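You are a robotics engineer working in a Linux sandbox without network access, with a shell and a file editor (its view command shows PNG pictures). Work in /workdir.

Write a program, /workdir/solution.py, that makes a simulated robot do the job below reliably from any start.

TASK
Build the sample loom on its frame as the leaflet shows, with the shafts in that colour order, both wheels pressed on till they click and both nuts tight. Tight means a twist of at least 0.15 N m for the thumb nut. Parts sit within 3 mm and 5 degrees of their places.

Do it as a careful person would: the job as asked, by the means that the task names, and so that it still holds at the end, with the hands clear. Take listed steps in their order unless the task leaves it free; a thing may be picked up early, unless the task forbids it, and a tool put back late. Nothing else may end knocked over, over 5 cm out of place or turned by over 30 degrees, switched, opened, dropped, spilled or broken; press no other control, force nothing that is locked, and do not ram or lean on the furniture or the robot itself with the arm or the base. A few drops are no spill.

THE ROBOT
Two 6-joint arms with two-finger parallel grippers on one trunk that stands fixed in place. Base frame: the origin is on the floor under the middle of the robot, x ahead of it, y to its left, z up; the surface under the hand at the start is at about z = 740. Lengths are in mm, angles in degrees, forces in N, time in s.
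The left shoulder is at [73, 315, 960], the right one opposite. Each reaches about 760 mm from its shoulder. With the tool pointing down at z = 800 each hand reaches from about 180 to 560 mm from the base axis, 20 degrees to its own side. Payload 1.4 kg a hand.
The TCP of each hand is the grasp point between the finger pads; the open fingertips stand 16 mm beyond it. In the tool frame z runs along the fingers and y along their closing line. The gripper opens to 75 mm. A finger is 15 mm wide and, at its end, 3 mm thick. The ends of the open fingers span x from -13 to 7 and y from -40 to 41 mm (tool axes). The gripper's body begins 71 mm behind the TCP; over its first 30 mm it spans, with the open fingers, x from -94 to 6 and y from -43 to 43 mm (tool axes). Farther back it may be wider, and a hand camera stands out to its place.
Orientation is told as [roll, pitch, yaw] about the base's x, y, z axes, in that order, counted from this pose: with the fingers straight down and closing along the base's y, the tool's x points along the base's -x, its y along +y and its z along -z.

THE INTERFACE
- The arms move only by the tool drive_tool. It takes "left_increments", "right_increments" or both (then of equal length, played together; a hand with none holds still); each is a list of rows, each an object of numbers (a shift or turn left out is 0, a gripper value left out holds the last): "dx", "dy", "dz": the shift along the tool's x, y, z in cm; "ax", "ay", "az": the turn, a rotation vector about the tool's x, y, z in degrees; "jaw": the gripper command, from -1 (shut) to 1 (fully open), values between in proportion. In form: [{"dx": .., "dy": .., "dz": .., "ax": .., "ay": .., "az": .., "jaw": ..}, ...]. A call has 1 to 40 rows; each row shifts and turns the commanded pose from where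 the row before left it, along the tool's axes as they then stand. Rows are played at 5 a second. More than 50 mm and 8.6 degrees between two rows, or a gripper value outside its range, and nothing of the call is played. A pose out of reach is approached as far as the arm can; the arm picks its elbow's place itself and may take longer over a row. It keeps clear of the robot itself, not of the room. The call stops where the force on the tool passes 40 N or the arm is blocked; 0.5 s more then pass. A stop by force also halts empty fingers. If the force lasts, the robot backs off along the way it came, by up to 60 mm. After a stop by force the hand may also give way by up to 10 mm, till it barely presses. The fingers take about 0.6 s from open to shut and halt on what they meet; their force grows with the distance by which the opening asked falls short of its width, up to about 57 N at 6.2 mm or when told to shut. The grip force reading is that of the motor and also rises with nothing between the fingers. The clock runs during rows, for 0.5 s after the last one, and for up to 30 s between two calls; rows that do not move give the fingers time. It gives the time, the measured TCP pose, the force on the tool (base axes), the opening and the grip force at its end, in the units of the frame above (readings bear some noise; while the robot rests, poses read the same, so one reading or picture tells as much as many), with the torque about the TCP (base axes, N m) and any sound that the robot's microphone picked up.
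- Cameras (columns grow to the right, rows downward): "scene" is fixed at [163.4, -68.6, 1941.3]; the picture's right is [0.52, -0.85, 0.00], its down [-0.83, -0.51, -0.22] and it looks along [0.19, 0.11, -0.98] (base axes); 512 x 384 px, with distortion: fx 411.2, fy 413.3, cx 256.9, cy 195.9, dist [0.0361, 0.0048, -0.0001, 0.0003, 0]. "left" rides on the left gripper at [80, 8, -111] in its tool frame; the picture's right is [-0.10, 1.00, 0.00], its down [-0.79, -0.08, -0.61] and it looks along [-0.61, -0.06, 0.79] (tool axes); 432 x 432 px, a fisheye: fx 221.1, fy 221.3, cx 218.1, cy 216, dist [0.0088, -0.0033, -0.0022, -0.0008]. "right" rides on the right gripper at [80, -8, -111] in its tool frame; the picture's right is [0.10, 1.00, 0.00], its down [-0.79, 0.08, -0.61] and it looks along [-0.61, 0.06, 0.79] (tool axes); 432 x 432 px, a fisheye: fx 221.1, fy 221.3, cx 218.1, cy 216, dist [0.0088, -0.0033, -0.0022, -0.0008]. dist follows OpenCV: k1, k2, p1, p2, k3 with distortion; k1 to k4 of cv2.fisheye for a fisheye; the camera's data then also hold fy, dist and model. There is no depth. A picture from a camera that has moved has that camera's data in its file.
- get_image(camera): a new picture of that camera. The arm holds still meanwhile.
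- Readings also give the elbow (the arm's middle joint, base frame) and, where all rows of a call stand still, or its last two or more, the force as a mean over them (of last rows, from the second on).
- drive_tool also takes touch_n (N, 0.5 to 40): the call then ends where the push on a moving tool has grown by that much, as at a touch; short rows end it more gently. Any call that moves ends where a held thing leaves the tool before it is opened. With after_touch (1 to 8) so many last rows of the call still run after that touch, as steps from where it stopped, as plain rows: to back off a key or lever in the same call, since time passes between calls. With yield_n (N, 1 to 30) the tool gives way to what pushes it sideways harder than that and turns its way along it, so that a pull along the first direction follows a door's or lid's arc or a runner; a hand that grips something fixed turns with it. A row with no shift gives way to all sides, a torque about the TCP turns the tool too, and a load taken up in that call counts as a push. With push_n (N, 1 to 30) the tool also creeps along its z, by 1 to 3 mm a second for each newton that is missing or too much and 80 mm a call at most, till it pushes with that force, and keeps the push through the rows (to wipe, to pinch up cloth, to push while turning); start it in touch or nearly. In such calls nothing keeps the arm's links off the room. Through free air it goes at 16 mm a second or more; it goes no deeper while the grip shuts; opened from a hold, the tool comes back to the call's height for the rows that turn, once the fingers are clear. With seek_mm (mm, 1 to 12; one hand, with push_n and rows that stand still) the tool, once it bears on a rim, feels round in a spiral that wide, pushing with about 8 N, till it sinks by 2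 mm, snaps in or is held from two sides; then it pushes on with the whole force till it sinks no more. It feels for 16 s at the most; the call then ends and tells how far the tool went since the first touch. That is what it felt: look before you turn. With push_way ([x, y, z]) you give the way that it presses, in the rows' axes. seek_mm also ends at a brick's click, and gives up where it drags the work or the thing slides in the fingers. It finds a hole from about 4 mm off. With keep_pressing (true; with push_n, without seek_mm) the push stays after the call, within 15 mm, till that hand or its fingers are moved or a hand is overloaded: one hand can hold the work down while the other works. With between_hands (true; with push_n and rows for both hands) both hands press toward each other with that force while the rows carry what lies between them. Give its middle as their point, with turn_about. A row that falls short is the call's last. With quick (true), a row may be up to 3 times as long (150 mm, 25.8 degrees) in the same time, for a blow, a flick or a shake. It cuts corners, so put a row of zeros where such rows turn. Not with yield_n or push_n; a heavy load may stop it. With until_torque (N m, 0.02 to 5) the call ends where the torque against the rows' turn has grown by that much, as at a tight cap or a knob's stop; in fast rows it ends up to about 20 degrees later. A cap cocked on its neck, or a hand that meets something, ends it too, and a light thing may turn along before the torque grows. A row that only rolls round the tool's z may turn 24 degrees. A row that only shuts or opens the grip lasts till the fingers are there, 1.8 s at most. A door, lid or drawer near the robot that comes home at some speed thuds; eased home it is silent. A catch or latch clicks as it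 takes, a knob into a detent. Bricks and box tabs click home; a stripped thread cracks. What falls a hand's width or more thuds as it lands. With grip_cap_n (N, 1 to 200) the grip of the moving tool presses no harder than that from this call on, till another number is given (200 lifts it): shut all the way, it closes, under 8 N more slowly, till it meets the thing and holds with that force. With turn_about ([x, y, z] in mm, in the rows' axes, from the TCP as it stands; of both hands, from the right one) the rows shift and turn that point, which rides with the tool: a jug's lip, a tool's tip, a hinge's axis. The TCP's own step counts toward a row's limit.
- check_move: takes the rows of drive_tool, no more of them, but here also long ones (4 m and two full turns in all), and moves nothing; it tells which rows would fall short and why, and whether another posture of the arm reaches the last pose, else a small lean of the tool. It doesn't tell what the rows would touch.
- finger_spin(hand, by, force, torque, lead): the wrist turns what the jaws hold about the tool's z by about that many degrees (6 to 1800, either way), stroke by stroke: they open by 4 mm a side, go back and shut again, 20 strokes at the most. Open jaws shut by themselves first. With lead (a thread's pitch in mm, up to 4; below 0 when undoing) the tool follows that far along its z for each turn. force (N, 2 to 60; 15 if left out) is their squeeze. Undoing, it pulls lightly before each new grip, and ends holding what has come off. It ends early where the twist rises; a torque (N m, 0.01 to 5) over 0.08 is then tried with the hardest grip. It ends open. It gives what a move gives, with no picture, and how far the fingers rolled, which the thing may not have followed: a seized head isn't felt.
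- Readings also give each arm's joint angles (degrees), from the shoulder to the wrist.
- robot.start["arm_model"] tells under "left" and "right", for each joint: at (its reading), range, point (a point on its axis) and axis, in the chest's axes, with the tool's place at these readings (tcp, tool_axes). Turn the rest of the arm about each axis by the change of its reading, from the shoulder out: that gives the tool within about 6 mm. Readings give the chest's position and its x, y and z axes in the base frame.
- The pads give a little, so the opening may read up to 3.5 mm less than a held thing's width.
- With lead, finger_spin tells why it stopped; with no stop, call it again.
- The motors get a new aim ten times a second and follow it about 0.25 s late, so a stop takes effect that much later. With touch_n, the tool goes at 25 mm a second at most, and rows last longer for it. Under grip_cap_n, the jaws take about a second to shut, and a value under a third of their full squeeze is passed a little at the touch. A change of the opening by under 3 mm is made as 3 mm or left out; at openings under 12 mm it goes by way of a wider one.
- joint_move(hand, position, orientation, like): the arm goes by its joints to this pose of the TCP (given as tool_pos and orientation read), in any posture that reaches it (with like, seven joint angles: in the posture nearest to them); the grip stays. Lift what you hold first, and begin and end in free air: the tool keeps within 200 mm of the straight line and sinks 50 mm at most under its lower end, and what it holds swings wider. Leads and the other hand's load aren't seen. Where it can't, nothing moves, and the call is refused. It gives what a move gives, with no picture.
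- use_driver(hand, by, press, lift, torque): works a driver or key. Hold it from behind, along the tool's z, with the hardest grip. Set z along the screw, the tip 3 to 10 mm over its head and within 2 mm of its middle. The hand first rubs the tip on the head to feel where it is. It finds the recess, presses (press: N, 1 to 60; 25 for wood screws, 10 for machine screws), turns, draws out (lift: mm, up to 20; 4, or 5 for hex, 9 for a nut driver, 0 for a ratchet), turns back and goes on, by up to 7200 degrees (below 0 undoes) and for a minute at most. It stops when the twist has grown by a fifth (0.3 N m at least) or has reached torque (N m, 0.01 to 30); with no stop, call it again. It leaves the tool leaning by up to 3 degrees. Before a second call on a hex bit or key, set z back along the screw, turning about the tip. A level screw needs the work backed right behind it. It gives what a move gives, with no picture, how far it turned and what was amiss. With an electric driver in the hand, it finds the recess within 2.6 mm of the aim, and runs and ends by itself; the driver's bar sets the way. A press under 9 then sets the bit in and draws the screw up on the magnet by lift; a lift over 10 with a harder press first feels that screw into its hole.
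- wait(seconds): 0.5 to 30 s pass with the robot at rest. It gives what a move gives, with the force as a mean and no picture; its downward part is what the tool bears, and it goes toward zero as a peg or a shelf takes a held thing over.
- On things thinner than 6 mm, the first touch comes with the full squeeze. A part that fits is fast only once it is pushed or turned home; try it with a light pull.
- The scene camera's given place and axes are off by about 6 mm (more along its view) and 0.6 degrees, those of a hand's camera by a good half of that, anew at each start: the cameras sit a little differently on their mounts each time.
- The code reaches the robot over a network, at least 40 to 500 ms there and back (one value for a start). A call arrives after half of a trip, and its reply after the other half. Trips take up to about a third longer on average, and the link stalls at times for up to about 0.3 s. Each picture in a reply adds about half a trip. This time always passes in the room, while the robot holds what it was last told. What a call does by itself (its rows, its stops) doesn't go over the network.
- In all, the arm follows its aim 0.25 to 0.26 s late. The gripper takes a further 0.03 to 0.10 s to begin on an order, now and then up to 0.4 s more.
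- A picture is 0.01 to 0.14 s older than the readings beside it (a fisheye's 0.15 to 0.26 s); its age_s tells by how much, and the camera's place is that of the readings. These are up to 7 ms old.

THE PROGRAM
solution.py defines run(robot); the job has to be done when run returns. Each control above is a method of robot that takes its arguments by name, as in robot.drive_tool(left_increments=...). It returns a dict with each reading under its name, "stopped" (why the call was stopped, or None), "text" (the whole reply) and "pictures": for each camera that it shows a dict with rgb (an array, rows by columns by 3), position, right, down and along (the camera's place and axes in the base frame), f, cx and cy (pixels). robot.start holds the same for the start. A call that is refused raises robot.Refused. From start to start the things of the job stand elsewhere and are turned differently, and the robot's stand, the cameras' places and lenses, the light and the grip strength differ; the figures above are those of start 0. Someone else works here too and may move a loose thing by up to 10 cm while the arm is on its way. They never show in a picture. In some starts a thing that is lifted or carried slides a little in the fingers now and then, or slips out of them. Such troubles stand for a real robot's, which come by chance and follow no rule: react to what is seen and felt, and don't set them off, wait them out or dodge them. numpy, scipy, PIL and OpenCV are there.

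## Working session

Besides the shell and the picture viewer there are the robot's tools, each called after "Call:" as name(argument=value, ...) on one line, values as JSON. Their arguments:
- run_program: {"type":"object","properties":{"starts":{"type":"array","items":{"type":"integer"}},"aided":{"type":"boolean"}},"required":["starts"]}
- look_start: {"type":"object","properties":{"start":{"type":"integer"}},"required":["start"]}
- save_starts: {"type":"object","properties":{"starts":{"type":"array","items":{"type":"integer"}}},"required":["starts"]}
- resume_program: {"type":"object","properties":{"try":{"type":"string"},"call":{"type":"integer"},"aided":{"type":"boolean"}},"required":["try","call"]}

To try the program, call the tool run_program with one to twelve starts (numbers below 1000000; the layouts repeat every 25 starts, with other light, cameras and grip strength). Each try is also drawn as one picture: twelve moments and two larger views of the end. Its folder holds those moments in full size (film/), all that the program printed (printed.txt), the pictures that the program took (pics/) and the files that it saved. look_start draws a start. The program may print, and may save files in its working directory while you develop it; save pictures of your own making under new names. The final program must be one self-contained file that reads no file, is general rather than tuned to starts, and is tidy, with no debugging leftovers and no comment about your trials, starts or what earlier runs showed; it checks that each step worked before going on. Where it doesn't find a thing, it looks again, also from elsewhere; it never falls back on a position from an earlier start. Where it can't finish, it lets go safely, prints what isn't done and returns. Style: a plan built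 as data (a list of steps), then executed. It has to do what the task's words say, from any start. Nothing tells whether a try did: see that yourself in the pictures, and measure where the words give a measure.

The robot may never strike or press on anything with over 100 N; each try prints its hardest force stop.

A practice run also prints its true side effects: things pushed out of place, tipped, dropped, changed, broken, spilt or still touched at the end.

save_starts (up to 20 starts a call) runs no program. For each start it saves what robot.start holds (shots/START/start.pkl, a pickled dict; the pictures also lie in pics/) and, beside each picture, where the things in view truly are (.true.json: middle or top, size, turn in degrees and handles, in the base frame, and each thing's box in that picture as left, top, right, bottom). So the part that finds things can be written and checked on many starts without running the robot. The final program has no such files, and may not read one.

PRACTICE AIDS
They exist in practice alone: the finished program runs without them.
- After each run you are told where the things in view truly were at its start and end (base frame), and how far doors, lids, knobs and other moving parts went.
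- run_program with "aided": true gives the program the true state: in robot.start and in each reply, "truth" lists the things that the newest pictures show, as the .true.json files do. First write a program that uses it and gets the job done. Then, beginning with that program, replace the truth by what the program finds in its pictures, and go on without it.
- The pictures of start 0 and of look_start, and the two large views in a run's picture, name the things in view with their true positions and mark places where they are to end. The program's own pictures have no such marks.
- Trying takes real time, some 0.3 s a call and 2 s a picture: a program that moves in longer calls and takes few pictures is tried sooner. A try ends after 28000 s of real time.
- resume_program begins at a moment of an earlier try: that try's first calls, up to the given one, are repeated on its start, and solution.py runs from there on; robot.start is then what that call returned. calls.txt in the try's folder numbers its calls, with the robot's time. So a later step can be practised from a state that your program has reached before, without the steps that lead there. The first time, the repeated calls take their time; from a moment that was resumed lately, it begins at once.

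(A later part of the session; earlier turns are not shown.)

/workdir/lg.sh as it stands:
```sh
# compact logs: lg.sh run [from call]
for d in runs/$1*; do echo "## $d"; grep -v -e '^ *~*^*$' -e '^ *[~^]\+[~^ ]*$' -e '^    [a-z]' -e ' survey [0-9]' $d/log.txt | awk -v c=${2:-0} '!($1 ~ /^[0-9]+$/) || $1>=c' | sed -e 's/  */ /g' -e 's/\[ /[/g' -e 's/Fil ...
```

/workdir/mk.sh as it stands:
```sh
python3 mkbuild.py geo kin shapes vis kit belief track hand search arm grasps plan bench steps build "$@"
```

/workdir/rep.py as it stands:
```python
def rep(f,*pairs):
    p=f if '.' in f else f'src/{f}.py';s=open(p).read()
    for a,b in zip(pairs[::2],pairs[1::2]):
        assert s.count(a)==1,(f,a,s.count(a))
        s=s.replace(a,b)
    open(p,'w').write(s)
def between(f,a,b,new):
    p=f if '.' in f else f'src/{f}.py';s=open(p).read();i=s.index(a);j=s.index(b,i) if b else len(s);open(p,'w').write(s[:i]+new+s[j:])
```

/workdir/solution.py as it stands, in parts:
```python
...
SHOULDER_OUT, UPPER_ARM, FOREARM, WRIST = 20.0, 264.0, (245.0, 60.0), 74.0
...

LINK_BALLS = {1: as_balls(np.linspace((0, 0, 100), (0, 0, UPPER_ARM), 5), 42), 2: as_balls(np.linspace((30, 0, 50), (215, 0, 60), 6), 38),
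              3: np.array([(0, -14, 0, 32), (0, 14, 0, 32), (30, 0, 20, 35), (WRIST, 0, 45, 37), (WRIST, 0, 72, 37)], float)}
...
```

```bash
cd /workdir; cat > /tmp/e.py <<'E'
from rep import *
rep('hand','np.linspace((0, 0, 100), (0, 0, UPPER_ARM), 5), 42','np.linspace((0, 0, 140), (0, 0, UPPER_ARM), 4), 42')
E
PYTHONPATH=. python3 /tmp/e.py; python3 t8.py "[(0,0),(12,0),(11,0)]" wheel post; sh mk.sh devrun.py d7.py; wc -l solution.py
```

```text
start 0 [432.   0.]
   front wheel r c=11.3 p=[ -0. -12.  10.] z=[ 0.   0.5 -0.9] | 14
   back wheel r c=6.9 p=[-0. -8.  6.] z=[ 0.   0.6 -0.8] | 5
   left post l c=1.9 p=[ -2.   0. 128.] z=[ 0.5  0.  -0.9] | 2
   right post l c=3.9 p=[  5.   0. 131.] z=[-0.8  0.  -0.6] | 0
start 12 [ 432. -200.]
   front wheel r c=12.8 p=[  3. -12.  10.] z=[-0.2  0.5 -0.8] | 14
   back wheel r c=9.7 p=[-0. -8.  6.] z=[ 0.   0.6 -0.8] | 11
   left post l c=4.6 p=[ -1.   0. 128.] z=[ 0.6  0.  -0.8] | 2
   right post r c=3.4 p=[  5.   0. 131.] z=[-0.8  0.  -0.6] | 0
start 11 [ 482. -150.]
   front wheel r c=11.2 p=[  3. -12.  10.] z=[-0.2  0.5 -0.8] | 13
   back wheel r c=7.5 p=[-0. -8.  6.] z=[ 0.   0.6 -0.8] | 11
   left post l c=3.6 p=[ -5.   0. 132.] z=[ 0.6  0.  -0.8] | 2
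   right post l c=1.2 p=[  5.   0. 131.] z=[-0.8  0.  -0.6] | r c=1.6 p=[-37.   0.  85.] z=[0.9 0.  0.5] | l c=0.5 p=[ -3.   0. 140.] z=[ 0.5  0.  -0.9] | r c=2.4 p=[ 40.   0. 130.] z=[-0.9  0.  -0.5] | 1
2078 solution.py
```

Call:
run_program(starts=[125,175,150,137,136,200])

```text
start 125: the program ran to its end; ended at 277 s after 154 calls; force stops 0; side effects: none; picture: runs/024_start125/film.png
truly, at the start (base frame, mm): heddle shaft middle [336.0, 327.0, 846.0], turned -90.0 degrees; heddle shaft middle [378.0, 327.0, 846.0], turned -90.0 degrees; heddle shaft middle [420.0, 327.0, 846.0], turned -90.0 degrees; heddle shaft middle [462.0, 327.0, 846.0], turned -90.0 degrees; reed middle [294.0, 327.0, 798.0], turned -90.0 degrees; castle post middle [540.0, 415.0, 848.0], turned -90.0 degrees; beater arm middle [540.0, 360.0, 818.0], turned -90.0 degrees; castle post middle [540.0, 250.0, 848.0], turned 90.0 degrees; beater arm middle [540.0, 305.0, 818.0], turned 90.0 degrees; apron roller middle [291.0, -337.0, 767.0], turned 180.0 degrees; cross beam middle [406.0, -330.0, 757.0], turned -90.0 degrees; apron roller middle [351.0, -337.0, 767.0], turned 180.0 degrees; cross beam middle [458.0, -330.0, 757.0], turned -90.0 degrees; beater cap middle [511.0, -330.0, 765.0], turned -90.0 degrees; castle top middle [584.0, -330.0, 764.0], turned -90.0 degrees; ratchet wheel middle [315.0, 187.0, 772.0], turned 0.0 degrees
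truly, at the end (base frame, mm): heddle shaft middle [336.0, 327.0, 846.0], turned -90.0 degrees; heddle shaft middle [378.0, 327.0, 846.0], turned -90.0 degrees; heddle shaft middle [420.0, 327.0, 846.0], turned -90.0 degrees; heddle shaft middle [462.0, 327.0, 846.0], turned -90.0 degrees; reed middle [294.0, 327.0, 798.0], turned -90.0 degrees; castle post middle [450.0, 113.0, 887.0], turned -90.0 degrees; beater arm middle [540.0, 360.0, 818.0], turned -90.0 degrees; castle post middle [450.0, -113.0, 887.0], turned 90.0 degrees; beater arm middle [540.0, 305.0, 818.0], turned 90.0 degrees; apron roller middle [291.0, -336.0, 767.0], turned 180.0 degrees; cross beam middle [406.0, -330.0, 757.0], turned -90.0 degrees; apron roller middle [351.0, -336.0, 767.0], turned 180.0 degrees; cross beam middle [458.0, -330.0, 757.0], turned -90.0 degrees; beater cap middle [511.0, -330.0, 765.0], turned -90.0 degrees; castle top middle [450.0, -1.0, 966.0], turned -90.0 degrees; ratchet wheel middle [315.0, 187.0, 772.0], turned 0.0 degrees

start 175: the program ran to its end; ended at 330 s after 187 calls; force stops 0; side effects: none; picture: runs/024_start175/film.png
truly, at the start (base frame, mm): heddle shaft middle [336.0, 327.0, 846.0], turned -90.0 degrees; heddle shaft middle [378.0, 327.0, 846.0], turned -90.0 degrees; heddle shaft middle [420.0, 327.0, 846.0], turned -90.0 degrees; heddle shaft middle [462.0, 327.0, 846.0], turned -90.0 degrees; reed middle [294.0, 327.0, 798.0], turned -90.0 degrees; castle post middle [540.0, 415.0, 848.0], turned -90.0 degrees; beater arm middle [540.0, 360.0, 818.0], turned -90.0 degrees; castle post middle [540.0, 250.0, 848.0], turned 90.0 degrees; beater arm middle [540.0, 305.0, 818.0], turned 90.0 degrees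; apron roller middle [291.0, -337.0, 767.0], turned 180.0 degrees; cross beam middle [406.0, -330.0, 757.0], turned -90.0 degrees; apron roller middle [351.0, -337.0, 767.0], turned 180.0 degrees; cross beam middle [458.0, -330.0, 757.0], turned -90.0 degrees; beater cap middle [511.0, -330.0, 765.0], turned -90.0 degrees; castle top middle [584.0, -330.0, 764.0], turned -90.0 degrees; ratchet wheel middle [315.0, 187.0, 772.0], turned 0.0 degrees
truly, at the end (base frame, mm): heddle shaft middle [336.0, 327.0, 846.0], turned -90.0 degrees; heddle shaft middle [378.0, 327.0, 846.0], turned -90.0 degrees; heddle shaft middle [420.0, 327.0, 846.0], turned -90.0 degrees; heddle shaft middle [462.0, 327.0, 846.0], turned -90.0 degrees; reed middle [294.0, 327.0, 798.0], turned -90.0 degrees; castle post middle [450.0, 113.0, 887.0], turned -90.0 degrees; beater arm middle [540.0, 360.0, 818.0], turned -90.0 degrees; castle post middle [450.0, -113.0, 887.0], turned 90.0 degrees; beater arm middle [540.0, 305.0, 818.0], turned 90.0 degrees; apron roller middle [291.0, -336.0, 767.0], turned 180.0 degrees; cross beam middle [406.0, -330.0, 757.0], turned -90.0 degrees; apron roller middle [351.0, -336.0, 767.0], turned 180.0 degrees; cross beam middle [458.0, -330.0, 757.0], turned -90.0 degrees; beater cap middle [510.0, -330.0, 765.0], turned -90.0 degrees; castle top middle [449.0, -1.0, 966.0], turned -90.0 degrees; ratchet wheel middle [315.0, 187.0, 772.0], turned 0.0 degrees

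start 150: the program ran to its end; ended at 567 s after 306 calls; force stops 0; side effects: sl wheel is still touched; picture: runs/024_start150/film.png
truly, at the start (base frame, mm): heddle shaft middle [336.0, 327.0, 846.0], turned -90.0 degrees; heddle shaft middle [378.0, 327.0, 846.0], turned -90.0 degrees; heddle shaft middle [420.0, 327.0, 846.0], turned -90.0 degrees; heddle shaft middle [462.0, 327.0, 846.0], turned -90.0 degrees; reed middle [294.0, 327.0, 798.0], turned -90.0 degrees; castle post middle [540.0, 415.0, 848.0], turned -90.0 degrees; beater arm middle [540.0, 360.0, 818.0], turned -90.0 degrees; castle post middle [540.0, 250.0, 848.0], turned 90.0 degrees; beater arm middle [540.0, 305.0, 818.0], turned 90.0 degrees; apron roller middle [291.0, -337.0, 767.0], turned 180.0 degrees; cross beam middle [406.0, -330.0, 757.0], turned -90.0 degrees; apron roller middle [351.0, -337.0, 767.0], turned 180.0 degrees; cross beam middle [458.0, -330.0, 757.0], turned -90.0 degrees; beater cap middle [511.0, -330.0, 765.0], turned -90.0 degrees; castle top middle [584.0, -330.0, 764.0], turned -90.0 degrees; ratchet wheel middle [315.0, 187.0, 772.0], turned 0.0 degrees
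truly, at the end (base frame, mm): heddle shaft middle [346.0, 361.0, 846.0], turned -96.0 degrees; heddle shaft middle [388.0, 357.0, 846.0], turned -96.0 degrees; heddle shaft middle [430.0, 353.0, 846.0], turned -96.0 degrees; heddle shaft middle [472.0, 349.0, 846.0], turned -96.0 degrees; reed middle [305.0, 366.0, 798.0], turned -96.0 degrees; castle post middle [558.0, 429.0, 848.0], turned -96.0 degrees; beater arm middle [553.0, 374.0, 818.0], turned -96.0 degrees; castle post middle [542.0, 265.0, 848.0], turned 84.0 degrees; beater arm middle [547.0, 319.0, 818.0], turned 84.0 degrees; apron roller middle [310.0, -40.0, 798.0], turned 9.0 degrees; cross beam middle [408.0, -339.0, 757.0], turned -88.0 degrees; apron roller middle [353.0, -347.0, 767.0], turned -178.0 degrees; cross beam middle [460.0, -338.0, 757.0], turned -88.0 degrees; beater cap middle [513.0, -336.0, 765.0], turned -88.0 degrees; castle top middle [586.0, -334.0, 764.0], turned -88.0 degrees; ratchet wheel middle [330.0, -167.0, 799.0], turned -171.0 degrees

start 137: the program ran to its end; ended at 376 s after 136 calls; force stops 0; side effects: none; picture: runs/024_start137/film.png
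truly, at the start (base frame, mm): heddle shaft middle [325.0, 130.0, 846.0], turned -88.0 degrees; heddle shaft middle [367.0, 131.0, 846.0], turned -88.0 degrees; heddle shaft middle [409.0, 133.0, 846.0], turned -88.0 degrees; heddle shaft middle [451.0, 135.0, 846.0], turned -88.0 degrees; reed middle [283.0, 128.0, 798.0], turned -88.0 degrees; castle post middle [526.0, 225.0, 848.0], turned -88.0 degrees; beater arm middle [528.0, 170.0, 818.0], turned -88.0 degrees; castle post middle [532.0, 60.0, 848.0], turned 92.0 degrees; beater arm middle [530.0, 115.0, 818.0], turned 92.0 degrees; apron roller middle [291.0, -536.0, 767.0], turned -180.0 degrees; cross beam middle [406.0, -530.0, 757.0], turned -90.0 degrees; apron roller middle [351.0, -536.0, 767.0], turned -180.0 degrees; cross beam middle [458.0, -530.0, 757.0], turned -90.0 degrees; beater cap middle [511.0, -530.0, 765.0], turned -90.0 degrees; castle top middle [584.0, -530.0, 764.0], turned -90.0 degrees; ratchet wheel middle [310.0, -11.0, 772.0], turned 2.0 degrees
truly, at the end (base frame, mm): heddle shaft middle [325.0, 130.0, 846.0], turned -88.0 degrees; heddle shaft middle [367.0, 131.0, 846.0], turned -88.0 degrees; heddle shaft middle [409.0, 133.0, 846.0], turned -88.0 degrees; heddle shaft middle [451.0, 135.0, 846.0], turned -88.0 degrees; reed middle [283.0, 128.0, 798.0], turned -88.0 degrees; castle post middle [526.0, 225.0, 848.0], turned -88.0 degrees; beater arm middle [528.0, 170.0, 818.0], turned -88.0 degrees; castle post middle [532.0, 60.0, 848.0], turned 92.0 degrees; beater arm middle [530.0, 115.0, 818.0], turned 92.0 degrees; apron roller middle [291.0, -536.0, 767.0], turned -180.0 degrees; cross beam middle [406.0, -530.0, 757.0], turned -90.0 degrees; apron roller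 middle [540.0, -207.0, 798.0], turned 0.0 degrees; cross beam middle [458.0, -530.0, 757.0], turned -90.0 degrees; beater cap middle [511.0, -530.0, 765.0], turned -90.0 degrees; castle top middle [584.0, -530.0, 764.0], turned -90.0 degrees; ratchet wheel middle [310.0, -11.0, 772.0], turned 2.0 degrees

start 136: the program ran to its end; ended at 589 s after 287 calls; force stops 0; side effects: sl wheel is still touched; picture: runs/024_start136/film.png
truly, at the start (base frame, mm): heddle shaft middle [384.0, 174.0, 846.0], turned -91.0 degrees; heddle shaft middle [426.0, 174.0, 846.0], turned -91.0 degrees; heddle shaft middle [468.0, 173.0, 846.0], turned -91.0 degrees; heddle shaft middle [510.0, 173.0, 846.0], turned -91.0 degrees; reed middle [342.0, 174.0, 798.0], turned -91.0 degrees; castle post middle [589.0, 260.0, 848.0], turned -91.0 degrees; beater arm middle [588.0, 205.0, 818.0], turned -91.0 degrees; castle post middle [587.0, 95.0, 848.0], turned 89.0 degrees; beater arm middle [588.0, 150.0, 818.0], turned 89.0 degrees; apron roller middle [341.0, -486.0, 767.0], turned -180.0 degrees; cross beam middle [456.0, -480.0, 757.0], turned -90.0 degrees; apron roller middle [401.0, -486.0, 767.0], turned -180.0 degrees; cross beam middle [508.0, -480.0, 757.0], turned -90.0 degrees; beater cap middle [561.0, -480.0, 765.0], turned -90.0 degrees; castle top middle [634.0, -480.0, 764.0], turned -90.0 degrees; ratchet wheel middle [362.0, 34.0, 772.0], turned -1.0 degrees
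truly, at the end (base frame, mm): heddle shaft middle [392.0, 205.0, 846.0], turned -96.0 degrees; heddle shaft middle [434.0, 202.0, 846.0], turned -96.0 degrees; heddle shaft middle [476.0, 197.0, 846.0], turned -96.0 degrees; heddle shaft middle [518.0, 193.0, 846.0], turned -96.0 degrees; reed middle [350.0, 210.0, 798.0], turned -96.0 degrees; castle post middle [605.0, 272.0, 848.0], turned -96.0 degrees; beater arm middle [598.0, 218.0, 818.0], turned -96.0 degrees; castle post middle [587.0, 108.0, 848.0], turned 84.0 degrees; beater arm middle [593.0, 163.0, 818.0], turned 84.0 degrees; apron roller middle [350.0, -118.0, 799.0], turned 180.0 degrees; cross beam middle [456.0, -480.0, 757.0], turned -90.0 degrees; apron roller middle [401.0, -486.0, 767.0], turned -180.0 degrees; cross beam middle [508.0, -480.0, 757.0], turned -90.0 degrees; beater cap middle [561.0, -480.0, 765.0], turned -90.0 degrees; castle top middle [634.0, -480.0, 764.0], turned -90.0 degrees; ratchet wheel middle [350.0, -247.0, 798.0], turned 170.0 degrees

start 200: the program ran to its end; ended at 81 s after 447 calls; force stops 0; side effects: none; picture: runs/024_start200/film.png
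truly, at the start (base frame, mm): heddle shaft middle [336.0, 327.0, 846.0], turned -90.0 degrees; heddle shaft middle [378.0, 327.0, 846.0], turned -90.0 degrees; heddle shaft middle [420.0, 327.0, 846.0], turned -90.0 degrees; heddle shaft middle [462.0, 327.0, 846.0], turned -90.0 degrees; reed middle [294.0, 327.0, 798.0], turned -90.0 degrees; castle post middle [540.0, 415.0, 848.0], turned -90.0 degrees; beater arm middle [540.0, 360.0, 818.0], turned -90.0 degrees; castle post middle [540.0, 250.0, 848.0], turned 90.0 degrees; beater arm middle [540.0, 305.0, 818.0], turned 90.0 degrees; apron roller middle [291.0, -337.0, 767.0], turned 180.0 degrees; cross beam middle [406.0, -330.0, 757.0], turned -90.0 degrees; apron roller middle [351.0, -337.0, 767.0], turned 180.0 degrees; cross beam middle [458.0, -330.0, 757.0], turned -90.0 degrees; beater cap middle [511.0, -330.0, 765.0], turned -90.0 degrees; castle top middle [584.0, -330.0, 764.0], turned -90.0 degrees; ratchet wheel middle [315.0, 187.0, 772.0], turned 0.0 degrees
truly, at the end (base frame, mm): heddle shaft middle [336.0, 327.0, 846.0], turned -90.0 degrees; heddle shaft middle [378.0, 327.0, 846.0], turned -90.0 degrees; heddle shaft middle [420.0, 327.0, 846.0], turned -90.0 degrees; heddle shaft middle [462.0, 327.0, 846.0], turned -90.0 degrees; reed middle [294.0, 327.0, 798.0], turned -90.0 degrees; castle post middle [540.0, 415.0, 848.0], turned -90.0 degrees; beater arm middle [540.0, 360.0, 818.0], turned -90.0 degrees; castle post middle [540.0, 250.0, 848.0], turned 90.0 degrees; apron roller middle [291.0, -337.0, 767.0], turned 180.0 degrees; cross beam middle [406.0, -330.0, 757.0], turned -90.0 degrees; apron roller middle [351.0, -337.0, 767.0], turned 180.0 degrees; cross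 beam middle [458.0, -330.0, 757.0], turned -90.0 degrees; beater cap middle [511.0, -330.0, 765.0], turned -90.0 degrees; castle top middle [584.0, -330.0, 764.0], turned -90.0 degrees; ratchet wheel middle [315.0, 187.0, 772.0], turned 0.0 degrees; thumb nut middle [477.0, 187.0, 756.0], turned -90.0 degrees
```

```bash
cd /workdir; for s in 125 175; do sh lg.sh 024_start$s 100 200; done
```

```text
## runs/024_start125
=== survey call 40 t 79 real 157 cpu 22 joi 2/2/2 dri 14/75/64 wai 12/21/13 get 12/23/0
=== left post call 73 t 136 real 297 cpu 30 joi 2/2/2 dri 30/175/114 wai 19/36/20 get 22/40/0
 100 182s look post 2 share 0.76 seen 88 
 100 182s at [[0.3 1.6] [0.3 1.7]] [28.5 28.6] [0.1 -0.1 -0.4 0.2 0.2 0.1]
 101 187s entered [[0.2 0.3 0. ] [0.2 0.1 0. ]] [11.9 12.1]
 102 189s glided [[0.4 -0.2 0. ] [0.4 -0.2 0. ]] [1.2 1.1]
 105 190s look post 2 share 0.81 seen 78 
 105 190s at [[-0.3 -0.5] [-0.3 -0.4]] [1.5 1.3] [0.1 -0.1 -0.4 0.2 0.2 0.1]
 111 196s look post 2 share 0.83 seen 125 
 111 196s released [-0.3 -0.2 1.1 0.1 -0.2 -0.2]
=== right post call 111 t 196 real 429 cpu 34 joi 2/2/2 dri 48/268/165 wai 27/52/29 get 34/59/0
 111 196s chain right c=4.0 p=[-8. -108. 12.] z=[0.6 0. -0.8] y=[0. 1. 0.] |
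 117 214s look top 1 share 0.73 seen 163 
 120 218s look top 1 share 0.75 seen 135 
 122 227s closing [0.2 0.1 -0.1 -0.3 0. -0.1] [-0. -0.3 0.5 -0.1 -0.1 -0.1]
 126 232s look top 1 share 0.86 seen 161 
 126 232s chain right c=0.0 p=[-8. -109. 12.] z=[0.6 0. -0.8] y=[-0. 1. 0.] |
 130 239s look top 1 share 0.88 seen 159 
 136 250s look top 2 share 0.78 seen 292 
 136 250s at [[-1.4 -1.3] [-0.8 -1.3]] [28.1 29.8] [0.2 -0.1 -0.1 0.1 0.3 0.4]
 140 255s look top 2 share 0.81 seen 287 
 140 255s at [[0.9 -1.2] [0.2 -1.2]] [29.3 29.9] [0.2 -0.1 -0.3 0.3 0.2 0.4]
 141 259s entered [[2.6 3.4 0. ] [2.3 3.5 0. ]] [21.9 18.5]
 142 265s worked 2.00 [[-3.5 -3.6 0. ] [-2.4 -3.5 0. ]] [7.4 13. ]
 143 267s glided [[1.9 -0.4 0. ] [2.1 -0.4 0. ]] [0.7 0.8]
 146 268s look top 2 share 0.85 seen 267 
 146 268s at [[1.8 0. ] [2. 0. ]] [1. 1.3] [0.2 -0.1 -0.3 0.3 0.2 0.4]
 152 274s look top 2 share 0.78 seen 337 
 152 274s released [0.8 -0.9 0.7 -0. 0. 0.2]
=== castle top call 152 t 274 real 600 cpu 42 joi 2/2/2 dri 69/396/234 wai 35/71/38 get 46/76/0
 152 274s TROUBLE found no way to hold it that reaches its place
 154 277s TROUBLE found no way to hold it that reaches its place
 154 277s TROUBLE found no way to hold it that reaches its place
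 154 277s TROUBLE found no way to hold it that reaches its place
 154 277s TROUBLE found no way to hold it that reaches its place
Traceback (most recent call last):
<run_path>.Trouble: found no way to hold it that reaches its place
## runs/024_start175
=== survey call 40 t 79 real 157 cpu 22 joi 2/2/2 dri 14/75/64 wai 12/21/13 get 12/23/0
=== left post call 81 t 145 real 321 cpu 31 joi 2/2/2 dri 32/189/121 wai 21/41/22 get 26/44/0
 104 185s look post 2 share 0.76 seen 84 
 104 185s at [[-1.3 1.9] [-1.3 1.5]] [25.2 25.3] [-0. -0. -0.6 0.3 0.1 -0.3]
 108 189s look post 2 share 0.76 seen 84 
 108 189s at [[-1. -0.7] [-1. -0.7]] [29.8 29.9] [-0.1 0.1 -0.9 0.5 0.2 -0.3]
 109 194s entered [[-0.9 -0.2 0. ] [-0.9 -0.2 0. ]] [13.9 14. ]
 110 195s glided [[0.1 -0.6 0. ] [0.1 -0.7 0. ]] [1. 0.8]
 113 196s look post 2 share 0.80 seen 75 
 113 196s at [[-0.6 -0.3] [-0.6 -0.3]] [0.7 0.6] [-0.1 0.1 -0.9 0.5 0.2 -0.3]
 119 203s look post 2 share 0.83 seen 125 
 119 203s released [-0.6 0.3 0.7 0.1 0.1 0.2]
=== right post call 119 t 203 real 454 cpu 35 joi 2/2/2 dri 50/284/170 wai 29/58/31 get 38/61/0
 119 203s chain right c=4.1 p=[-8. -108. 12.] z=[0.6 0. -0.8] y=[0. 1. 0.] |
 125 220s look top 1 share 0.55 seen 163 
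 128 225s look top 1 share 0.55 seen 137 
 130 233s closing [-1. 0.1 0.4 -0.3 0.3 0. ] [0.1 0.2 -0.5 0.5 0.1 0.1]
 >> stopped drive_tool stopped in row 14 (right hand): the held thing left the tool; the commanded pose is now the measured one
 132 238s TROUBLE the right arm was stopped: stopped in row 14 (right hand): the held thing left the tool; the commanded pose is now the measured one
 136 246s look top 1 share 0.78 seen 144 
 136 246s chain right c=4.4 p=[-5. -108. 8.] z=[0.6 0. -0.8] y=[0. 1. 0.] |
 140 254s look top 1 share 0.48 seen 145 
 143 259s look top 1 share 0.40 seen 132 
 143 259s TROUBLE it is not where it was
 147 266s look top 1 share 0.74 seen 82 
 147 266s chain right c=5.1 p=[-8. -108. 12.] z=[0.6 0. -0.8] y=[0. 1. 0.] |
 150 271s look top 1 share 0.52 seen 154 
 153 276s look top 1 share 0.55 seen 131 
 154 280s closing [-0.1 -3.2 0.1 0. -0.2 0.5] [0.1 -0. 0.2 -0.1 0.1 0.1]
 158 286s look top 1 share 0.60 seen 166 
 158 286s chain right c=0.0 p=[-8. -109. 13.] z=[0.6 -0. -0.8] y=[0. 1. 0.] |
 163 293s look top 1 share 0.77 seen 167 
 169 305s look top 2 share 0.77 seen 292 
 169 305s at [[-1.2 -0.4] [-1.3 -0.4]] [29.7 30.2] [0.1 -0.2 0.1 -0.1 0.4 0.2]
 170 309s entered [[0.9 1. 0. ] [0.9 1. 0. ]] [16.5 15. ]
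 171 311s glided [[0.4 0.5 0. ] [1.4 0.5 0. ]] [2.2 0.8]
 172 312s glided [[0.9 -0.2 0. ] [1.5 -0.2 0. ]] [1.9 0.6]
 175 313s look top 2 share 0.82 seen 264 
 175 313s at [[-0.5 0.8] [0.7 0.8]] [2.5 1.2] [0.1 -0.2 0.1 -0.1 0.4 0.2]
 176 319s worked 3.00 [[-2.2 -1. 0. ] [-1. -1. 0. ]] [-0.3 0.5]
 179 320s look top 2 share 0.82 seen 266 
 179 320s at [[-1.2 -0.9] [-1. -0.9]] [0.4 0.7] [0.1 -0.2 0.1 -0.1 0.4 0.2]
 185 326s look top 2 share 0.75 seen 345 
 185 326s released [-1.8 -0.8 1. 0. 0.1 0.1]
=== castle top call 185 t 326 real 709 cpu 47 joi 3/5/4 dri 83/474/277 wai 43/83/46 get 56/88/0
 185 326s TROUBLE found no way to hold it that reaches its place
 187 330s TROUBLE found no way to hold it that reaches its place
 187 330s TROUBLE found no way to hold it that reaches its place
 187 330s TROUBLE found no way to hold it that reaches its place
 187 330s TROUBLE found no way to hold it that reaches its place
Traceback (most recent call last):
<run_path>.Trouble: found no way to hold it that reaches its place
```

```bash
cd /workdir; for s in 137 136; do sh lg.sh 024_start$s 60 200; done
```

```text
## runs/024_start137
=== survey call 40 t 92 real 171 cpu 22 joi 2/3/2 dri 14/80/73 wai 12/28/16 get 12/26/0
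 63 143s look roller 2 share 0.73 seen 89 
 63 143s at [[-0.4 0.4] [-0.4 0.4]] [35.4 37.9] [0. 0. -0.2 0.2 -0. 0.1]
 64 150s entered [[-1.2 2.3 0. ] [0.5 2.3 0. ]] [14.9 14.9]
 65 152s glided [[-0.6 0.3 0. ] [0.6 0.3 0. ]] [0.3 -0.2]
 68 153s look roller 2 share 0.58 seen 76 
 68 153s at [[0.8 0. ] [1.2 0. ]] [0. 1.1] [0. 0. -0.2 0.2 -0. 0.1]
 74 162s look roller 2 share 0.53 seen 115 
 74 162s released [0.6 0.2 0.1 0. -0. 0.1]
=== back roller call 74 t 162 real 319 cpu 28 joi 2/3/2 dri 31/181/134 wai 19/46/26 get 22/48/0
 74 162s chain right c=8.7 p=[-0. -8. 6.] z=[0. 0.6 -0.8] y=[-1. 0. -0.] |
 81 195s look wheel 1 share 0.00 seen 0 
 81 195s TROUBLE it is not where it was
 89 214s look wheel 1 share 0.59 seen 41 WIDE
 89 214s chain right c=8.7 p=[-0. -8. 6.] z=[0. 0.6 -0.8] y=[-1. 0. -0.] |
 95 242s look wheel 1 share 0.00 seen 0 
 95 242s TROUBLE it is not where it was
 103 261s look wheel 1 share 0.65 seen 33 
 103 261s chain right c=8.7 p=[-0. -8. 6.] z=[0. 0.6 -0.8] y=[-1. 0. -0.] |
 109 289s look wheel 1 share 0.00 seen 0 
 109 289s TROUBLE it is not where it was
 117 308s look wheel 1 share 0.81 seen 30 WIDE
 117 308s chain right c=8.7 p=[-0. -8. 6.] z=[0. 0.6 -0.8] y=[-1. 0. -0.] |
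 124 336s look wheel 1 share 0.00 seen 0 
 124 336s TROUBLE it is not where it was
 130 350s look wheel 1 share 0.81 seen 51 
 130 350s chain right c=8.7 p=[-0. -8. 6.] z=[0. 0.6 -0.8] y=[-1. 0. -0.] |
 134 372s look wheel 1 share 0.00 seen 0 
 134 372s TROUBLE it is not where it was
Traceback (most recent call last):
<run_path>.Trouble: it is not where it was
## runs/024_start136
=== survey call 40 t 88 real 166 cpu 23 joi 2/3/2 dri 14/79/70 wai 12/26/16 get 12/23/0
 64 136s look roller 2 share 0.70 seen 73 
 64 136s at [[-0.4 -2.3] [-0.1 -2.3]] [34.1 37.2] [0.1 -0.1 -0.2 0.1 -0. 0.1]
 68 142s look roller 2 share 0.77 seen 78 WIDE
 68 142s at [[-0.2 -0.5] [1. -0.5]] [37.4 40.7] [0.1 -0.1 -0.1 0. -0.1 0.1]
 72 148s look roller 2 share 0.72 seen 71 
 72 148s at [[-0.7 0.6] [0.6 0.6]] [37.6 38. ] [0. -0. -0.1 0.1 -0.2 0. ]
 73 154s entered [[3.5 0.4 0. ] [1.5 0.4 0. ]] [20.6 19.7]
 74 156s glided [[2.8 -0.1 0. ] [2.4 -0. 0. ]] [17.7 15. ]
 75 157s glided [[1.3 -0.2 0. ] [2.4 -0.1 0. ]] [15.9 13.3]
 76 163s worked 3.00 [[0. -2.6 0. ] [2.3 -2.5 0. ]] [12.5 13.1]
 77 165s glided [[0.4 -2.2 0. ] [1.8 -2.2 0. ]] [2. 2.2]
 78 166s glided [[0.2 -1.3 0. ] [1.7 -1.2 0. ]] [0.3 1.3]
 81 168s look roller 2 share 0.69 seen 64 
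 81 168s at [[0.1 -1.5] [0.9 -1.4]] [1.4 -0.3] [0. -0. -0.1 0.1 -0.2 0. ]
 87 175s look roller 2 share 0.73 seen 152 
 87 175s released [-0.1 -1.4 0.1 0.3 0. -0.2]
=== front roller call 87 t 175 real 349 cpu 27 joi 2/3/2 dri 38/208/146 wai 21/47/27 get 26/52/0
 87 175s chain right c=11.3 p=[3. -12. 10.] z=[-0.2 0.5 -0.8] y=[-1. 0. 0.3] |
 93 207s look wheel 1 share 0.67 seen 17 
 96 213s look wheel 1 share 0.71 seen 7 
 97 218s closing [0.2 1.4 1.1 -0.2 -0. 0.5] [0.1 -0. -0.2 0.2 0.1 0.1]
 101 224s look wheel 1 share 0.57 seen 27 
 101 224s chain right c=0.0 p=[2. -12. 8.] z=[-0.2 0.5 -0.8] y=[-1. 0. 0.3] |
 106 234s look wheel 1 share 0.66 seen 32 
 113 250s look wheel 2 share 0.55 seen 42 
 113 250s at [[-0.5 0. -2.2]] [20.7] [-0. 0. -0.4 0.5 -0. -0.2]
 117 256s look wheel 2 share 0.57 seen 42 
 117 256s at [[0.3 0. -1.1]] [20.9] [-0. -0.1 -0.2 0.3 -0.1 -0.1]
 118 261s entered [[0. 0. -1.5]] [12.6]
keys ['stopped', 'text', 'time_s', 'left_tool_pos', 'left_orientation', 'left_wrist_force', 'left_torque', 'left_gripper_width', 'left_gripper_force', 'left_joint angles', 'left_elbow', 'right_tool_po
 119 267s worked 2.00 [[-0.2 0. -0.9]] [11.9]
 120 272s worked 3.00 [[-1.5 0. -1.3]] [11.6]
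 121 278s worked 4.00 [[-1.5 0. -1.1]] [11.3]
 124 279s look wheel 2 share 0.58 seen 41 
 124 279s at [[-1.3 0. -1.1]] [13.2] [-0. -0.1 -0.2 0.3 -0.1 -0.1]
softness 4.46
push 4 [[-1.2 0. -1.1]] [13.2] [6.5 2. 0.9] [-0.3 -3.9 -1.1]
push 6 [[-0.9 0. -0.7]] [12.7] [6. 4.1 0.8] [-0.4 -6. -0.8]
push 8 [[-0.9 0. 3.2]] [-1.8] [5. 2.9 0.5] [-0.4 -4.5 -1.2]
 130 286s look wheel 2 share 0.68 seen 42 
 130 286s at [[0. 0. 3.1]] [0.8] [-0. -0.1 -0.2 0.3 -0.1 -0.1]
frame moved [0.3 1.9 0. 0. -0. -0.5]
push 10 [[-4. 0. 1.1]] [-11.3] [-5.2 8. 1.6] [0.8 -8.1 -0. ]
 134 291s look wheel 2 share 0.63 seen 37 
 134 291s at [[-0.2 0. 0.7]] [0.5] [-0. -0.1 -0.2 0.3 -0.1 -0.1]
frame moved [0.1 9.6 0. 0. 0. -2.3]
push 13 [[-6.4 0. 0.6]] [-15.8] [-8.3 9.7 2.5] [0.8 -9.6 -0.6]
 138 296s look wheel 2 share 0.67 seen 38 
 138 296s at [[-0.6 0. 0.6]] [0.3] [-0. -0.1 -0.2 0.3 -0.1 -0.1]
frame moved [0.1 20.3 -0. 0. 0. -4.6]
 139 296s TROUBLE the robot refused: row 1 steps farther than a row can; nothing moved
 139 296s chain right c=0.0 p=[2. -12. 9.] z=[-0.2 0.5 -0.9] y=[-1. 0. 0.3] |
 145 309s look wheel 1 share 0.66 seen 31 
 152 325s look wheel 2 share 0.53 seen 49 
 152 325s at [[-0.6 0. -2.5]] [21.2] [-0. -0.3 -0.2 0.3 0. -0.1]
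 156 331s look wheel 2 share 0.52 seen 47 
 156 331s at [[0.2 0. -0.4]] [20.] [-0.1 -0.3 -0.2 0.3 0.1 -0.2]
 157 336s entered [[-0.5 0. -1.1]] [13.1]
keys ['stopped', 'text', 'time_s', 'left_tool_pos', 'left_orientation', 'left_wrist_force', 'left_torque', 'left_gripper_width', 'left_gripper_force', 'left_joint angles', 'left_elbow', 'right_tool_po
 158 342s worked 2.00 [[-0.9 0. -0.8]] [12.8]
 159 348s worked 3.00 [[-1. 0. -1.]] [12.7]
 160 353s worked 4.00 [[-2.7 0. -1.4]] [12.4]
 163 355s look wheel 2 share 0.55 seen 39 
 163 355s at [[-2.4 0. -1.5]] [14.] [-0.1 -0.3 -0.2 0.3 0.1 -0.2]
softness 4.24
push 4 [[-2.2 0. -1.4]] [14.] [3.7 2.5 1.1] [-0.9 -3.9 -0.2]
push 6 [[-2.2 0. -1.4]] [13.7] [3.7 4.4 1.1] [-0.8 -6.4 -0.3]
push 8 [[-2.1 0. -1.3]] [13.3] [3.4 6.8 1.1] [-1.1 -8.4 -0.4]
 169 362s look wheel 2 share 0.62 seen 31 
 169 362s at [[-2.2 0. -1.5]] [13.9] [-0.1 -0.3 -0.2 0.3 0.1 -0.2]
frame moved [0. 0.3 -0. 0. 0. 0. ]
push 10 [[-2.1 0. -1.4]] [13.6] [4. 8.8 1.2] [-1.4 -10.1 -0.9]
push 13 [[-2.1 0. -0.8]] [13.] [3.8 12. 1. ] [-1.9 -12.7 -1.3]
 >> drive_tool heard: snap
push 16 [[-4.2 0. 5.3]] [-11.] [2.7 8.5 0.9] [-1.5 -9.2 -1.9]
 175 370s look wheel 2 share 0.65 seen 29 
 175 370s at [[-0. 0. 4.9]] [0.2] [-0.1 -0.3 -0.2 0.3 0.1 -0.2]
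frame moved [-1.5 8.8 -0. 0. 0. -1.2]
push 20 [[-5.7 0. 1.7]] [-23.6] [-2.4 13.1 3.9] [0.2 -12.2 -1.5]
 179 374s look wheel 2 share 0.61 seen 31 
 179 374s at [[0.2 0. 1.1]] [-0.1] [-0.1 -0.3 -0.2 0.3 0.1 -0.2]
frame moved [-4.1 27.8 -0.1 0. 0. -2.8]
 180 374s TROUBLE the robot refused: row 1 steps farther than a row can; nothing moved
 180 374s chain right c=0.0 p=[2. -12. 8.] z=[-0.2 0.5 -0.9] y=[-1. 0. 0.3] |
 186 388s look wheel 1 share 0.63 seen 32 
 193 404s look wheel 2 share 0.47 seen 40 
 193 404s at [[2.9 0. 2.9]] [9.6] [0. -0.1 -0. 0.3 2.1 1.5]
 197 410s look wheel 2 share 0.66 seen 35 
 197 410s at [[-0.5 0. 1. ]] [2.6] [-0. 0. -0. 0.6 3. 2.3]
 198 416s entered [[1.6 0. 0.4]] [13.1]
keys ['stopped', 'text', 'time_s', 'left_tool_pos', 'left_orientation', 'left_wrist_force', 'left_torque', 'left_gripper_width', 'left_gripper_force', 'left_joint angles', 'left_elbow', 'right_tool_po
 199 422s worked 2.00 [[1.7 0. 0.2]] [12.6]
 200 428s worked 3.00 [[1.5 0. 0.2]] [10.8]
 201 434s worked 4.00 [[1.5 0. 0.3]] [10.4]
 204 435s look wheel 2 share 0.62 seen 38 
 204 435s at [[0.6 0. 0.6]] [1.8] [-0. 0. -0. 0.6 3. 2.3]
softness 4.28
push 4 [[0.6 0. 0.7]] [1.7] [9.7 2.7 -0.1] [-1.7 -3.9 0.6]
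push 6 [[0.7 0. 0.9]] [1.3] [7.7 5.2 -0.1] [-0.9 -6.4 1.2]
push 8 [[0.5 0. 0.8]] [-0.9] [5.2 6.2 0.1] [-1. -6.7 -0.3]
 210 442s look wheel 2 share 0.69 seen 37 
 210 442s at [[0.2 0. 0.7]] [-0.5] [-0. 0. -0. 0.6 3. 2.3]
frame moved [-0.1 0.1 0. 0. -0. -0. ]
push 10 [[-1.8 0. 0.8]] [-6.9] [2.7 7.6 0.9] [-0.4 -7.2 -0.7]
 214 446s look wheel 2 share 0.70 seen 37 
 214 446s at [[-0. 0. 0.6]] [-0.9] [-0. 0. -0. 0.6 3. 2.3]
frame moved [-0.5 4.4 0. 0. -0. -0.8]
push 13 [[-3.6 0. 1.2]] [-16.7] [-3. 7. 2.1] [1.2 -7.6 -0.8]
 218 451s look wheel 2 share 0.68 seen 35 
 218 451s at [[-0.2 0. 1. ]] [-1.1] [-0. 0. -0. 0.6 3. 2.3]
frame moved [-0.3 16.1 0.1 0. 0. -2.4]
 219 451s TROUBLE the robot refused: row 1 steps farther than a row can; nothing moved
 219 451s chain right c=0.0 p=[3. -13. 9.] z=[-0.2 0.5 -0.9] y=[-1. 0. 0.3] |
 224 463s look wheel 1 share 0.65 seen 31 
 231 479s look wheel 2 share 0.61 seen 36 
 231 479s at [[-0.8 0. 1. ]] [1.8] [-0.3 -0.1 -0.1 0.2 2. 0.9]
 232 485s entered [[1.4 0. 0.4]] [12.4]
keys ['stopped', 'text', 'time_s', 'left_tool_pos', 'left_orientation', 'left_wrist_force', 'left_torque', 'left_gripper_width', 'left_gripper_force', 'left_joint angles', 'left_elbow', 'right_tool_po
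 233 490s worked 2.00 [[1.4 0. 0.4]] [12.2]
 234 496s worked 3.00 [[1.3 0. 0.3]] [10.8]
 235 502s worked 4.00 [[1.4 0. 0.4]] [10.4]
 238 503s look wheel 2 share 0.59 seen 30 
 238 503s at [[-0.8 0. 0.6]] [-0.4] [-0.3 -0.1 -0.1 0.2 2. 0.9]
softness 4.33
push 4 [[-0.6 0. 0.7]] [-0.7] [8.1 3.4 0.1] [-1.7 -5. 0.5]
push 6 [[-0.3 0. 1. ]] [-1.5] [5.4 5.5 0. ] [-0.9 -6.4 0. ]
push 8 [[-0.6 0. 1.1]] [-2.9] [5.6 7.3 0. ] [0.2 -7.2 -0.2]
 244 511s look wheel 2 share 0.59 seen 30 
 244 511s at [[-0.2 0. 0.8]] [-1.3] [-0.3 -0.1 -0.1 0.2 2. 0.9]
frame moved [-0.1 2.1 0.1 0. -0. -0.4]
push 10 [[-2.2 0. 1.3]] [-9.4] [-1.1 6.6 0.6] [0.1 -6.7 -1.3]
 248 516s look wheel 2 share 0.64 seen 30 
 248 516s at [[-0.3 0. 1.2]] [-1.2] [-0.3 -0.1 -0.1 0.2 2. 0.9]
frame moved [0.1 8.1 0.1 0. -0. -1.3]
push 13 [[-4.3 0. 1.2]] [-16.7] [-6.2 8.5 2.2] [0.7 -7.4 -1.4]
 252 520s look wheel 2 share 0.64 seen 29 
 252 520s at [[-0.4 0. 1.1]] [-1.] [-0.3 -0.1 -0.1 0.2 2. 0.9]
frame moved [0.4 19.8 0.1 0. -0. -3.1]
 253 520s TROUBLE the robot refused: row 1 steps farther than a row can; nothing moved
 253 520s chain right c=0.0 p=[2. -12. 9.] z=[-0.2 0.5 -0.9] y=[-1. 0. 0.3] |
 258 531s look wheel 1 share 0.60 seen 31 
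 265 547s look wheel 2 share 0.66 seen 39 
 265 547s at [[-1. 0. 0.9]] [1.4] [-0.3 0. -0.1 0.2 1.8 0.9]
 266 553s entered [[1.3 0. 0.5]] [10.9]
keys ['stopped', 'text', 'time_s', 'left_tool_pos', 'left_orientation', 'left_wrist_force', 'left_torque', 'left_gripper_width', 'left_gripper_force', 'left_joint angles', 'left_elbow', 'right_tool_po
 267 558s worked 2.00 [[1. 0. 0.4]] [10.7]
 268 564s worked 3.00 [[1. 0. 0.8]] [9.3]
 269 570s worked 4.00 [[0.9 0. 0.8]] [8.9]
 272 571s look wheel 2 share 0.61 seen 40 
 272 571s at [[-0.9 0. 0.8]] [-0.6] [-0.3 0. -0.1 0.2 1.8 0.9]
softness 4.37
push 4 [[-0.8 0. 0.9]] [-0.8] [12.6 3.1 0. ] [-1.1 -5. 0.2]
push 6 [[-0.8 0. 0.7]] [-1.3] [10.5 5.3 0.2] [-0.4 -7.6 0.8]
push 8 [[-1. 0. 0.9]] [-5.] [7.4 5.6 0.3] [-0.3 -7.1 -0.2]
 278 578s look wheel 2 share 0.60 seen 39 
 278 578s at [[-0.2 0. 0.8]] [-1.1] [-0.3 0. -0.1 0.2 1.8 0.9]
frame moved [0.1 2.6 -0. 0. 0. -0.4]
push 10 [[-2.2 0. 1.4]] [-9.5] [2.4 6.2 0.6] [0.3 -7. -1.2]
 282 583s look wheel 2 share 0.63 seen 40 
 282 583s at [[-0.2 0. 1.4]] [-0.7] [-0.3 0. -0.1 0.2 1.8 0.9]
frame moved [0.2 8.9 -0.1 0. 0. -1.3]
push 13 [[-4.2 0. 1.8]] [-17.5] [-1. 7.5 1.9] [0.8 -7.5 -1. ]
 286 587s look wheel 2 share 0.63 seen 40 
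 286 587s at [[-0.1 0. 1.7]] [-0.7] [-0.3 0. -0.1 0.2 1.8 0.9]
frame moved [0.1 21.9 -0.1 0. 0. -3.1]
 287 587s TROUBLE the robot refused: row 1 steps farther than a row can; nothing moved
Traceback (most recent call last):
Refused: row 1 steps farther than a row can; nothing moved
The above exception was the direct cause of the following exception:
Traceback (most recent call last):
<run_path>.Trouble: the robot refused: row 1 steps farther than a row can; nothing moved
```

```bash
cd /workdir; sh lg.sh 024_start150 70 150 | grep -v -e ' look ' -e keys -e softness | head -70; grep keys runs/024_start150/log.txt | head -1
```

```text
## runs/024_start150
=== survey call 40 t 91 real 152 cpu 21 joi 2/3/2 dri 14/77/72 wai 12/26/16 get 12/25/0
 72 156s at [[1. 1.6] [0.4 1.6]] [2.2 0.3] [0. -0.1 -0.1 0.3 0.2 0. ]
 73 159s glided [[1.9 0.5 0. ] [0.7 0.5 0. ]] [0.8 0.1]
 76 160s at [[1. 1.4] [0.4 1.4]] [1.5 0.3] [0. -0.1 -0.1 0.3 0.2 0. ]
 82 168s released [0.3 1.3 0.5 0.1 0. 0. ]
=== front roller call 82 t 168 real 302 cpu 27 joi 2/3/2 dri 33/176/137 wai 21/44/28 get 26/52/0
 82 168s chain right c=11.2 p=[-0. -12. 10.] z=[0. 0.5 -0.9] y=[-1. 0. -0.] |
 92 207s closing [-0.3 0.9 0.8 -0. -0.3 -0.4] [0.1 -0.4 0.6 -0.2 0.2 0.1]
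 96 213s chain right c=0.0 p=[0. -11. 9.] z=[0. 0.5 -0.8] y=[-1. 0. -0.] |
 108 236s at [[2.8 0. -0.2]] [21.7] [-0.1 -0.1 0.2 0.2 -0.2 0.1]
 112 242s at [[0.7 0. 1. ]] [19.7] [-0.2 -0. 0.3 0.1 -0.2 -0.2]
 113 248s entered [[-0.2 0. -0.1]] [11.1]
 114 254s worked 2.00 [[-0.7 0. 0.7]] [5.]
 117 255s at [[-0.8 0. 0.9]] [4.8] [-0.2 -0. 0.3 0.1 -0.2 -0.2]
push 4 [[0.3 0. 1.2]] [1.1] [0.5 4.3 0.8] [-1.1 -3. -1.2]
 121 260s at [[0.1 0. 1.1]] [1.8] [-0.2 -0. 0.3 0.1 -0.2 -0.2]
frame moved [-0.1 0.1 -0. -0. 0. 0. ]
push 6 [[-0.8 0. 1.2]] [-1.] [0.4 6.1 0.5] [-0.7 -5.7 -1.2]
 125 264s at [[-0.4 0. 0.7]] [0.7] [-0.2 -0. 0.3 0.1 -0.2 -0.2]
frame moved [-0.2 0.6 0.1 0. -0. -0.1]
push 8 [[-1.3 0. 1.2]] [-2.9] [-1.3 6.8 0.4] [-1. -6.6 -1.1]
 129 269s at [[0.2 0. 0.9]] [0.8] [-0.2 -0. 0.3 0.1 -0.2 -0.2]
frame moved [-0.5 2.9 -0. 0. 0. -0.7]
push 10 [[-2.4 0. 1.8]] [-7.4] [-6.3 5.1 0.8] [-0.8 -6.3 -1.1]
 133 273s at [[0.1 0. 1.5]] [1.] [-0.2 -0. 0.3 0.1 -0.2 -0.2]
frame moved [-0.3 8.6 -0.1 0. 0. -2. ]
push 13 [[-3.4 0. 1.6]] [-15.3] [-9.9 3.8 3.4] [-0.1 -6.5 -2.2]
 137 278s at [[0.1 0. 1.5]] [1.] [-0.2 -0. 0.3 0.1 -0.2 -0.2]
frame moved [1. 20. -0.1 0. 0. -4.1]
 138 278s TROUBLE the robot refused: row 1 steps farther than a row can; nothing moved
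 138 278s chain right c=0.0 p=[-0. -10. 8.] z=[-0. 0.5 -0.8] y=[-1. -0. 0.] |
 149 302s at [[1.6 0. -0.9]] [17.4] [-0. 0. 0.2 0.1 -0.2 -0. ]
 153 308s at [[-0.3 0. 0.5]] [20.5] [-0.1 -0. 0.3 -0. -0.3 -0. ]
 154 314s entered [[1.3 0. 0.6]] [5.8]
 155 319s worked 2.00 [[0.3 0. 0.8]] [2.8]
 158 321s at [[-0.3 0. 0.6]] [1.8] [-0.1 -0. 0.3 -0. -0.3 -0. ]
push 4 [[-0.3 0. 0.7]] [1.2] [0.6 4.6 0.4] [-0.3 -4.7 -0.1]
push 6 [[-0.4 0. 1. ]] [-0.] [1.1 6.2 0.2] [-0.3 -6.1 0. ]
push 8 [[-0.9 0. 1.5]] [-3.8] [0.7 6.4 0.1] [-1.2 -5.9 -1.4]
 164 329s at [[0.5 0. 1.2]] [0.7] [-0.1 -0. 0.3 -0. -0.3 -0. ]
frame moved [-0.2 2.1 -0.1 0. 0. -0.5]
push 10 [[-1.3 0. 1.9]] [-4.8] [-3.6 7.4 0.5] [-1.8 -7.6 -1.2]
 168 333s at [[0.6 0. 1.7]] [1.] [-0.1 -0. 0.3 -0. -0.3 -0. ]
frame moved [-0.2 5.5 -0.2 0. 0. -1.4]
push 13 [[-1.3 0. 1.8]] [-2.9] [-9.6 10.7 0.5] [-0.7 -11.6 -1.6]
 172 338s at [[0.2 0. 1.2]] [0.8] [-0.1 -0. 0.3 -0. -0.3 -0. ]
frame moved [-0.7 7.2 -0.2 0. 0. -1.9]
push 16 [[-2.3 0. 1.3]] [-6.6] [-7.5 10.8 1.4] [-0.1 -12.3 -1.3]
 176 342s at [[0.3 0. 0.9]] [0.5] [-0.1 -0. 0.3 -0. -0.3 -0. ]
frame moved [-1.4 12.3 -0.2 0. 0. -2.7]
 177 342s TROUBLE the robot refused: row 1 steps farther than a row can; nothing moved
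 177 342s chain right c=0.0 p=[-0. -11. 8.] z=[-0. 0.6 -0.8] y=[-1. -0. 0.] |
 189 367s at [[2.9 0. 1.3]] [19.4] [0. -0.2 0.6 -0.3 -0. -0. ]
 193 373s at [[-0.9 0. -1. ]] [17.] [-0. -0.3 0.6 -0.3 0.1 -0. ]
 194 379s entered [[1.3 0. 0.5]] [5.1]
 195 384s worked 2.00 [[1.7 0. 0.7]] [2.9]
 198 386s at [[0.9 0. 0.8]] [1.8] [-0. -0.3 0.6 -0.3 0.1 -0. ]
push 4 [[0.8 0. 0.9]] [1.1] [-1.3 3.4 -0.1] [-0.5 -3.5 -0. ]
push 6 [[0.8 0. 1.4]] [0.5] [-1. 5.9 -0.4] [-2. -5.5 -0.6]
push 8 [[-0.3 0. 1.7]] [-2.8] [0.4 5.9 -0.2] [-1.7 -6.2 -0.8]
 204 394s at [[0.4 0. 1.2]] [0.8] [-0. -0.3 0.6 -0.3 0.1 -0. ]
frame moved [-0.2 1.5 -0. -0. 0. -0.4]
push 10 [[-1. 0. 1.6]] [-2.9] [-2. 8.1 0.1] [-1.4 -9.5 -0.6]
 208 398s at [[0.2 0. 1.2]] [0.6] [-0. -0.3 0.6 -0.3 0.1 -0. ]
frame moved [-0.5 3.2 -0.1 -0. 0. -0.8]
push 13 [[-1.3 0. 1.7]] [-2.8] [-4.1 11. 0.1] [-0.5 -11.8 -0.9]
 212 403s at [[0.1 0. 1.2]] [0.7] [-0. -0.3 0.6 -0.3 0.1 -0. ]
frame moved [-1. 5. -0.1 -0. 0. -1.2]
push 16 [[-3.3 0. 2.6]] [-9.] [-4.3 9.3 1. ] [-1.1 -10.2 -2.4]
keys ['stopped', 'text', 'time_s', 'left_tool_pos', 'left_orientation', 'left_wrist_force', 'left_torque', 'left_gripper_width', 'left_gripper_force', 'left_joint angles', 'left_elbow', 'right_tool_pos', 'right_orientation', 'right_wrist_force', 'right_torque', 'right_gripper_width', 'right_gripper_force', 'right_joint angles', 'right_elbow', "right joints allow a turn about the tool's z of", 'chest position', 'chest axes', 'pictures']
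```

```bash
cd /workdir; cat sh2.py; ls runs/024_start136/o | grep jpg | tr '\n' ' '; python3 sh2.py 024_start136 96,113,124,130,138,169 0.5 3
```

```text
import sys,cv2,numpy as np
run=sys.argv[1];ims=[cv2.imread(f'runs/{run}/o/{int(c):04d}.jpg') for c in sys.argv[2].split(',')]
s=float(sys.argv[3]) if len(sys.argv)>3 else 0.6
cols=int(sys.argv[4]) if len(sys.argv)>4 else 2
tiles=[]
for c,im in zip(sys.argv[2].split(','),ims):
    for k in range(im.shape[1]//864):
        t=cv2.resize(im[:,k*864:(k+1)*864],None,fx=s,fy=s,interpolation=cv2.INTER_AREA);cv2.putText(t,f'{c}.{k}',(4,16),0,0.55,(0,255,255),2);tiles.append(t)
while len(tiles)%cols: tiles.append(tiles[0]*0)
cv2.imwrite('v/a.png',np.vstack([np.hstack(tiles[i:i+cols]) for i in range(0,len(tiles),cols)]))
0006.jpg 0009.jpg 0012.jpg 0015.jpg 0018.jpg 0021.jpg 0025.jpg 0028.jpg 0031.jpg 0034.jpg 0037.jpg 0040.jpg 0044.jpg 0047.jpg 0052.jpg 0056.jpg 0064.jpg 0068.jpg 0072.jpg 0081.jpg 0087.jpg 0093.jpg 0096.jpg 0101.jpg 0106.jpg 0113.jpg 0117.jpg 0124.jpg 0130.jpg 0134.jpg 0138.jpg 0145.jpg 0152.jpg 0156.jpg 0163.jpg 0169.jpg 0175.jpg 0179.jpg 0186.jpg 0193.jpg 0197.jpg 0204.jpg 0210.jpg 0214.jpg 0218.jpg 0224.jpg 0231.jpg 0238.jpg 0244.jpg 0248.jpg 0252.jpg 0258.jpg 0265.jpg 0272.jpg 0278.jpg 0282.jpg 0286.jpg 
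```

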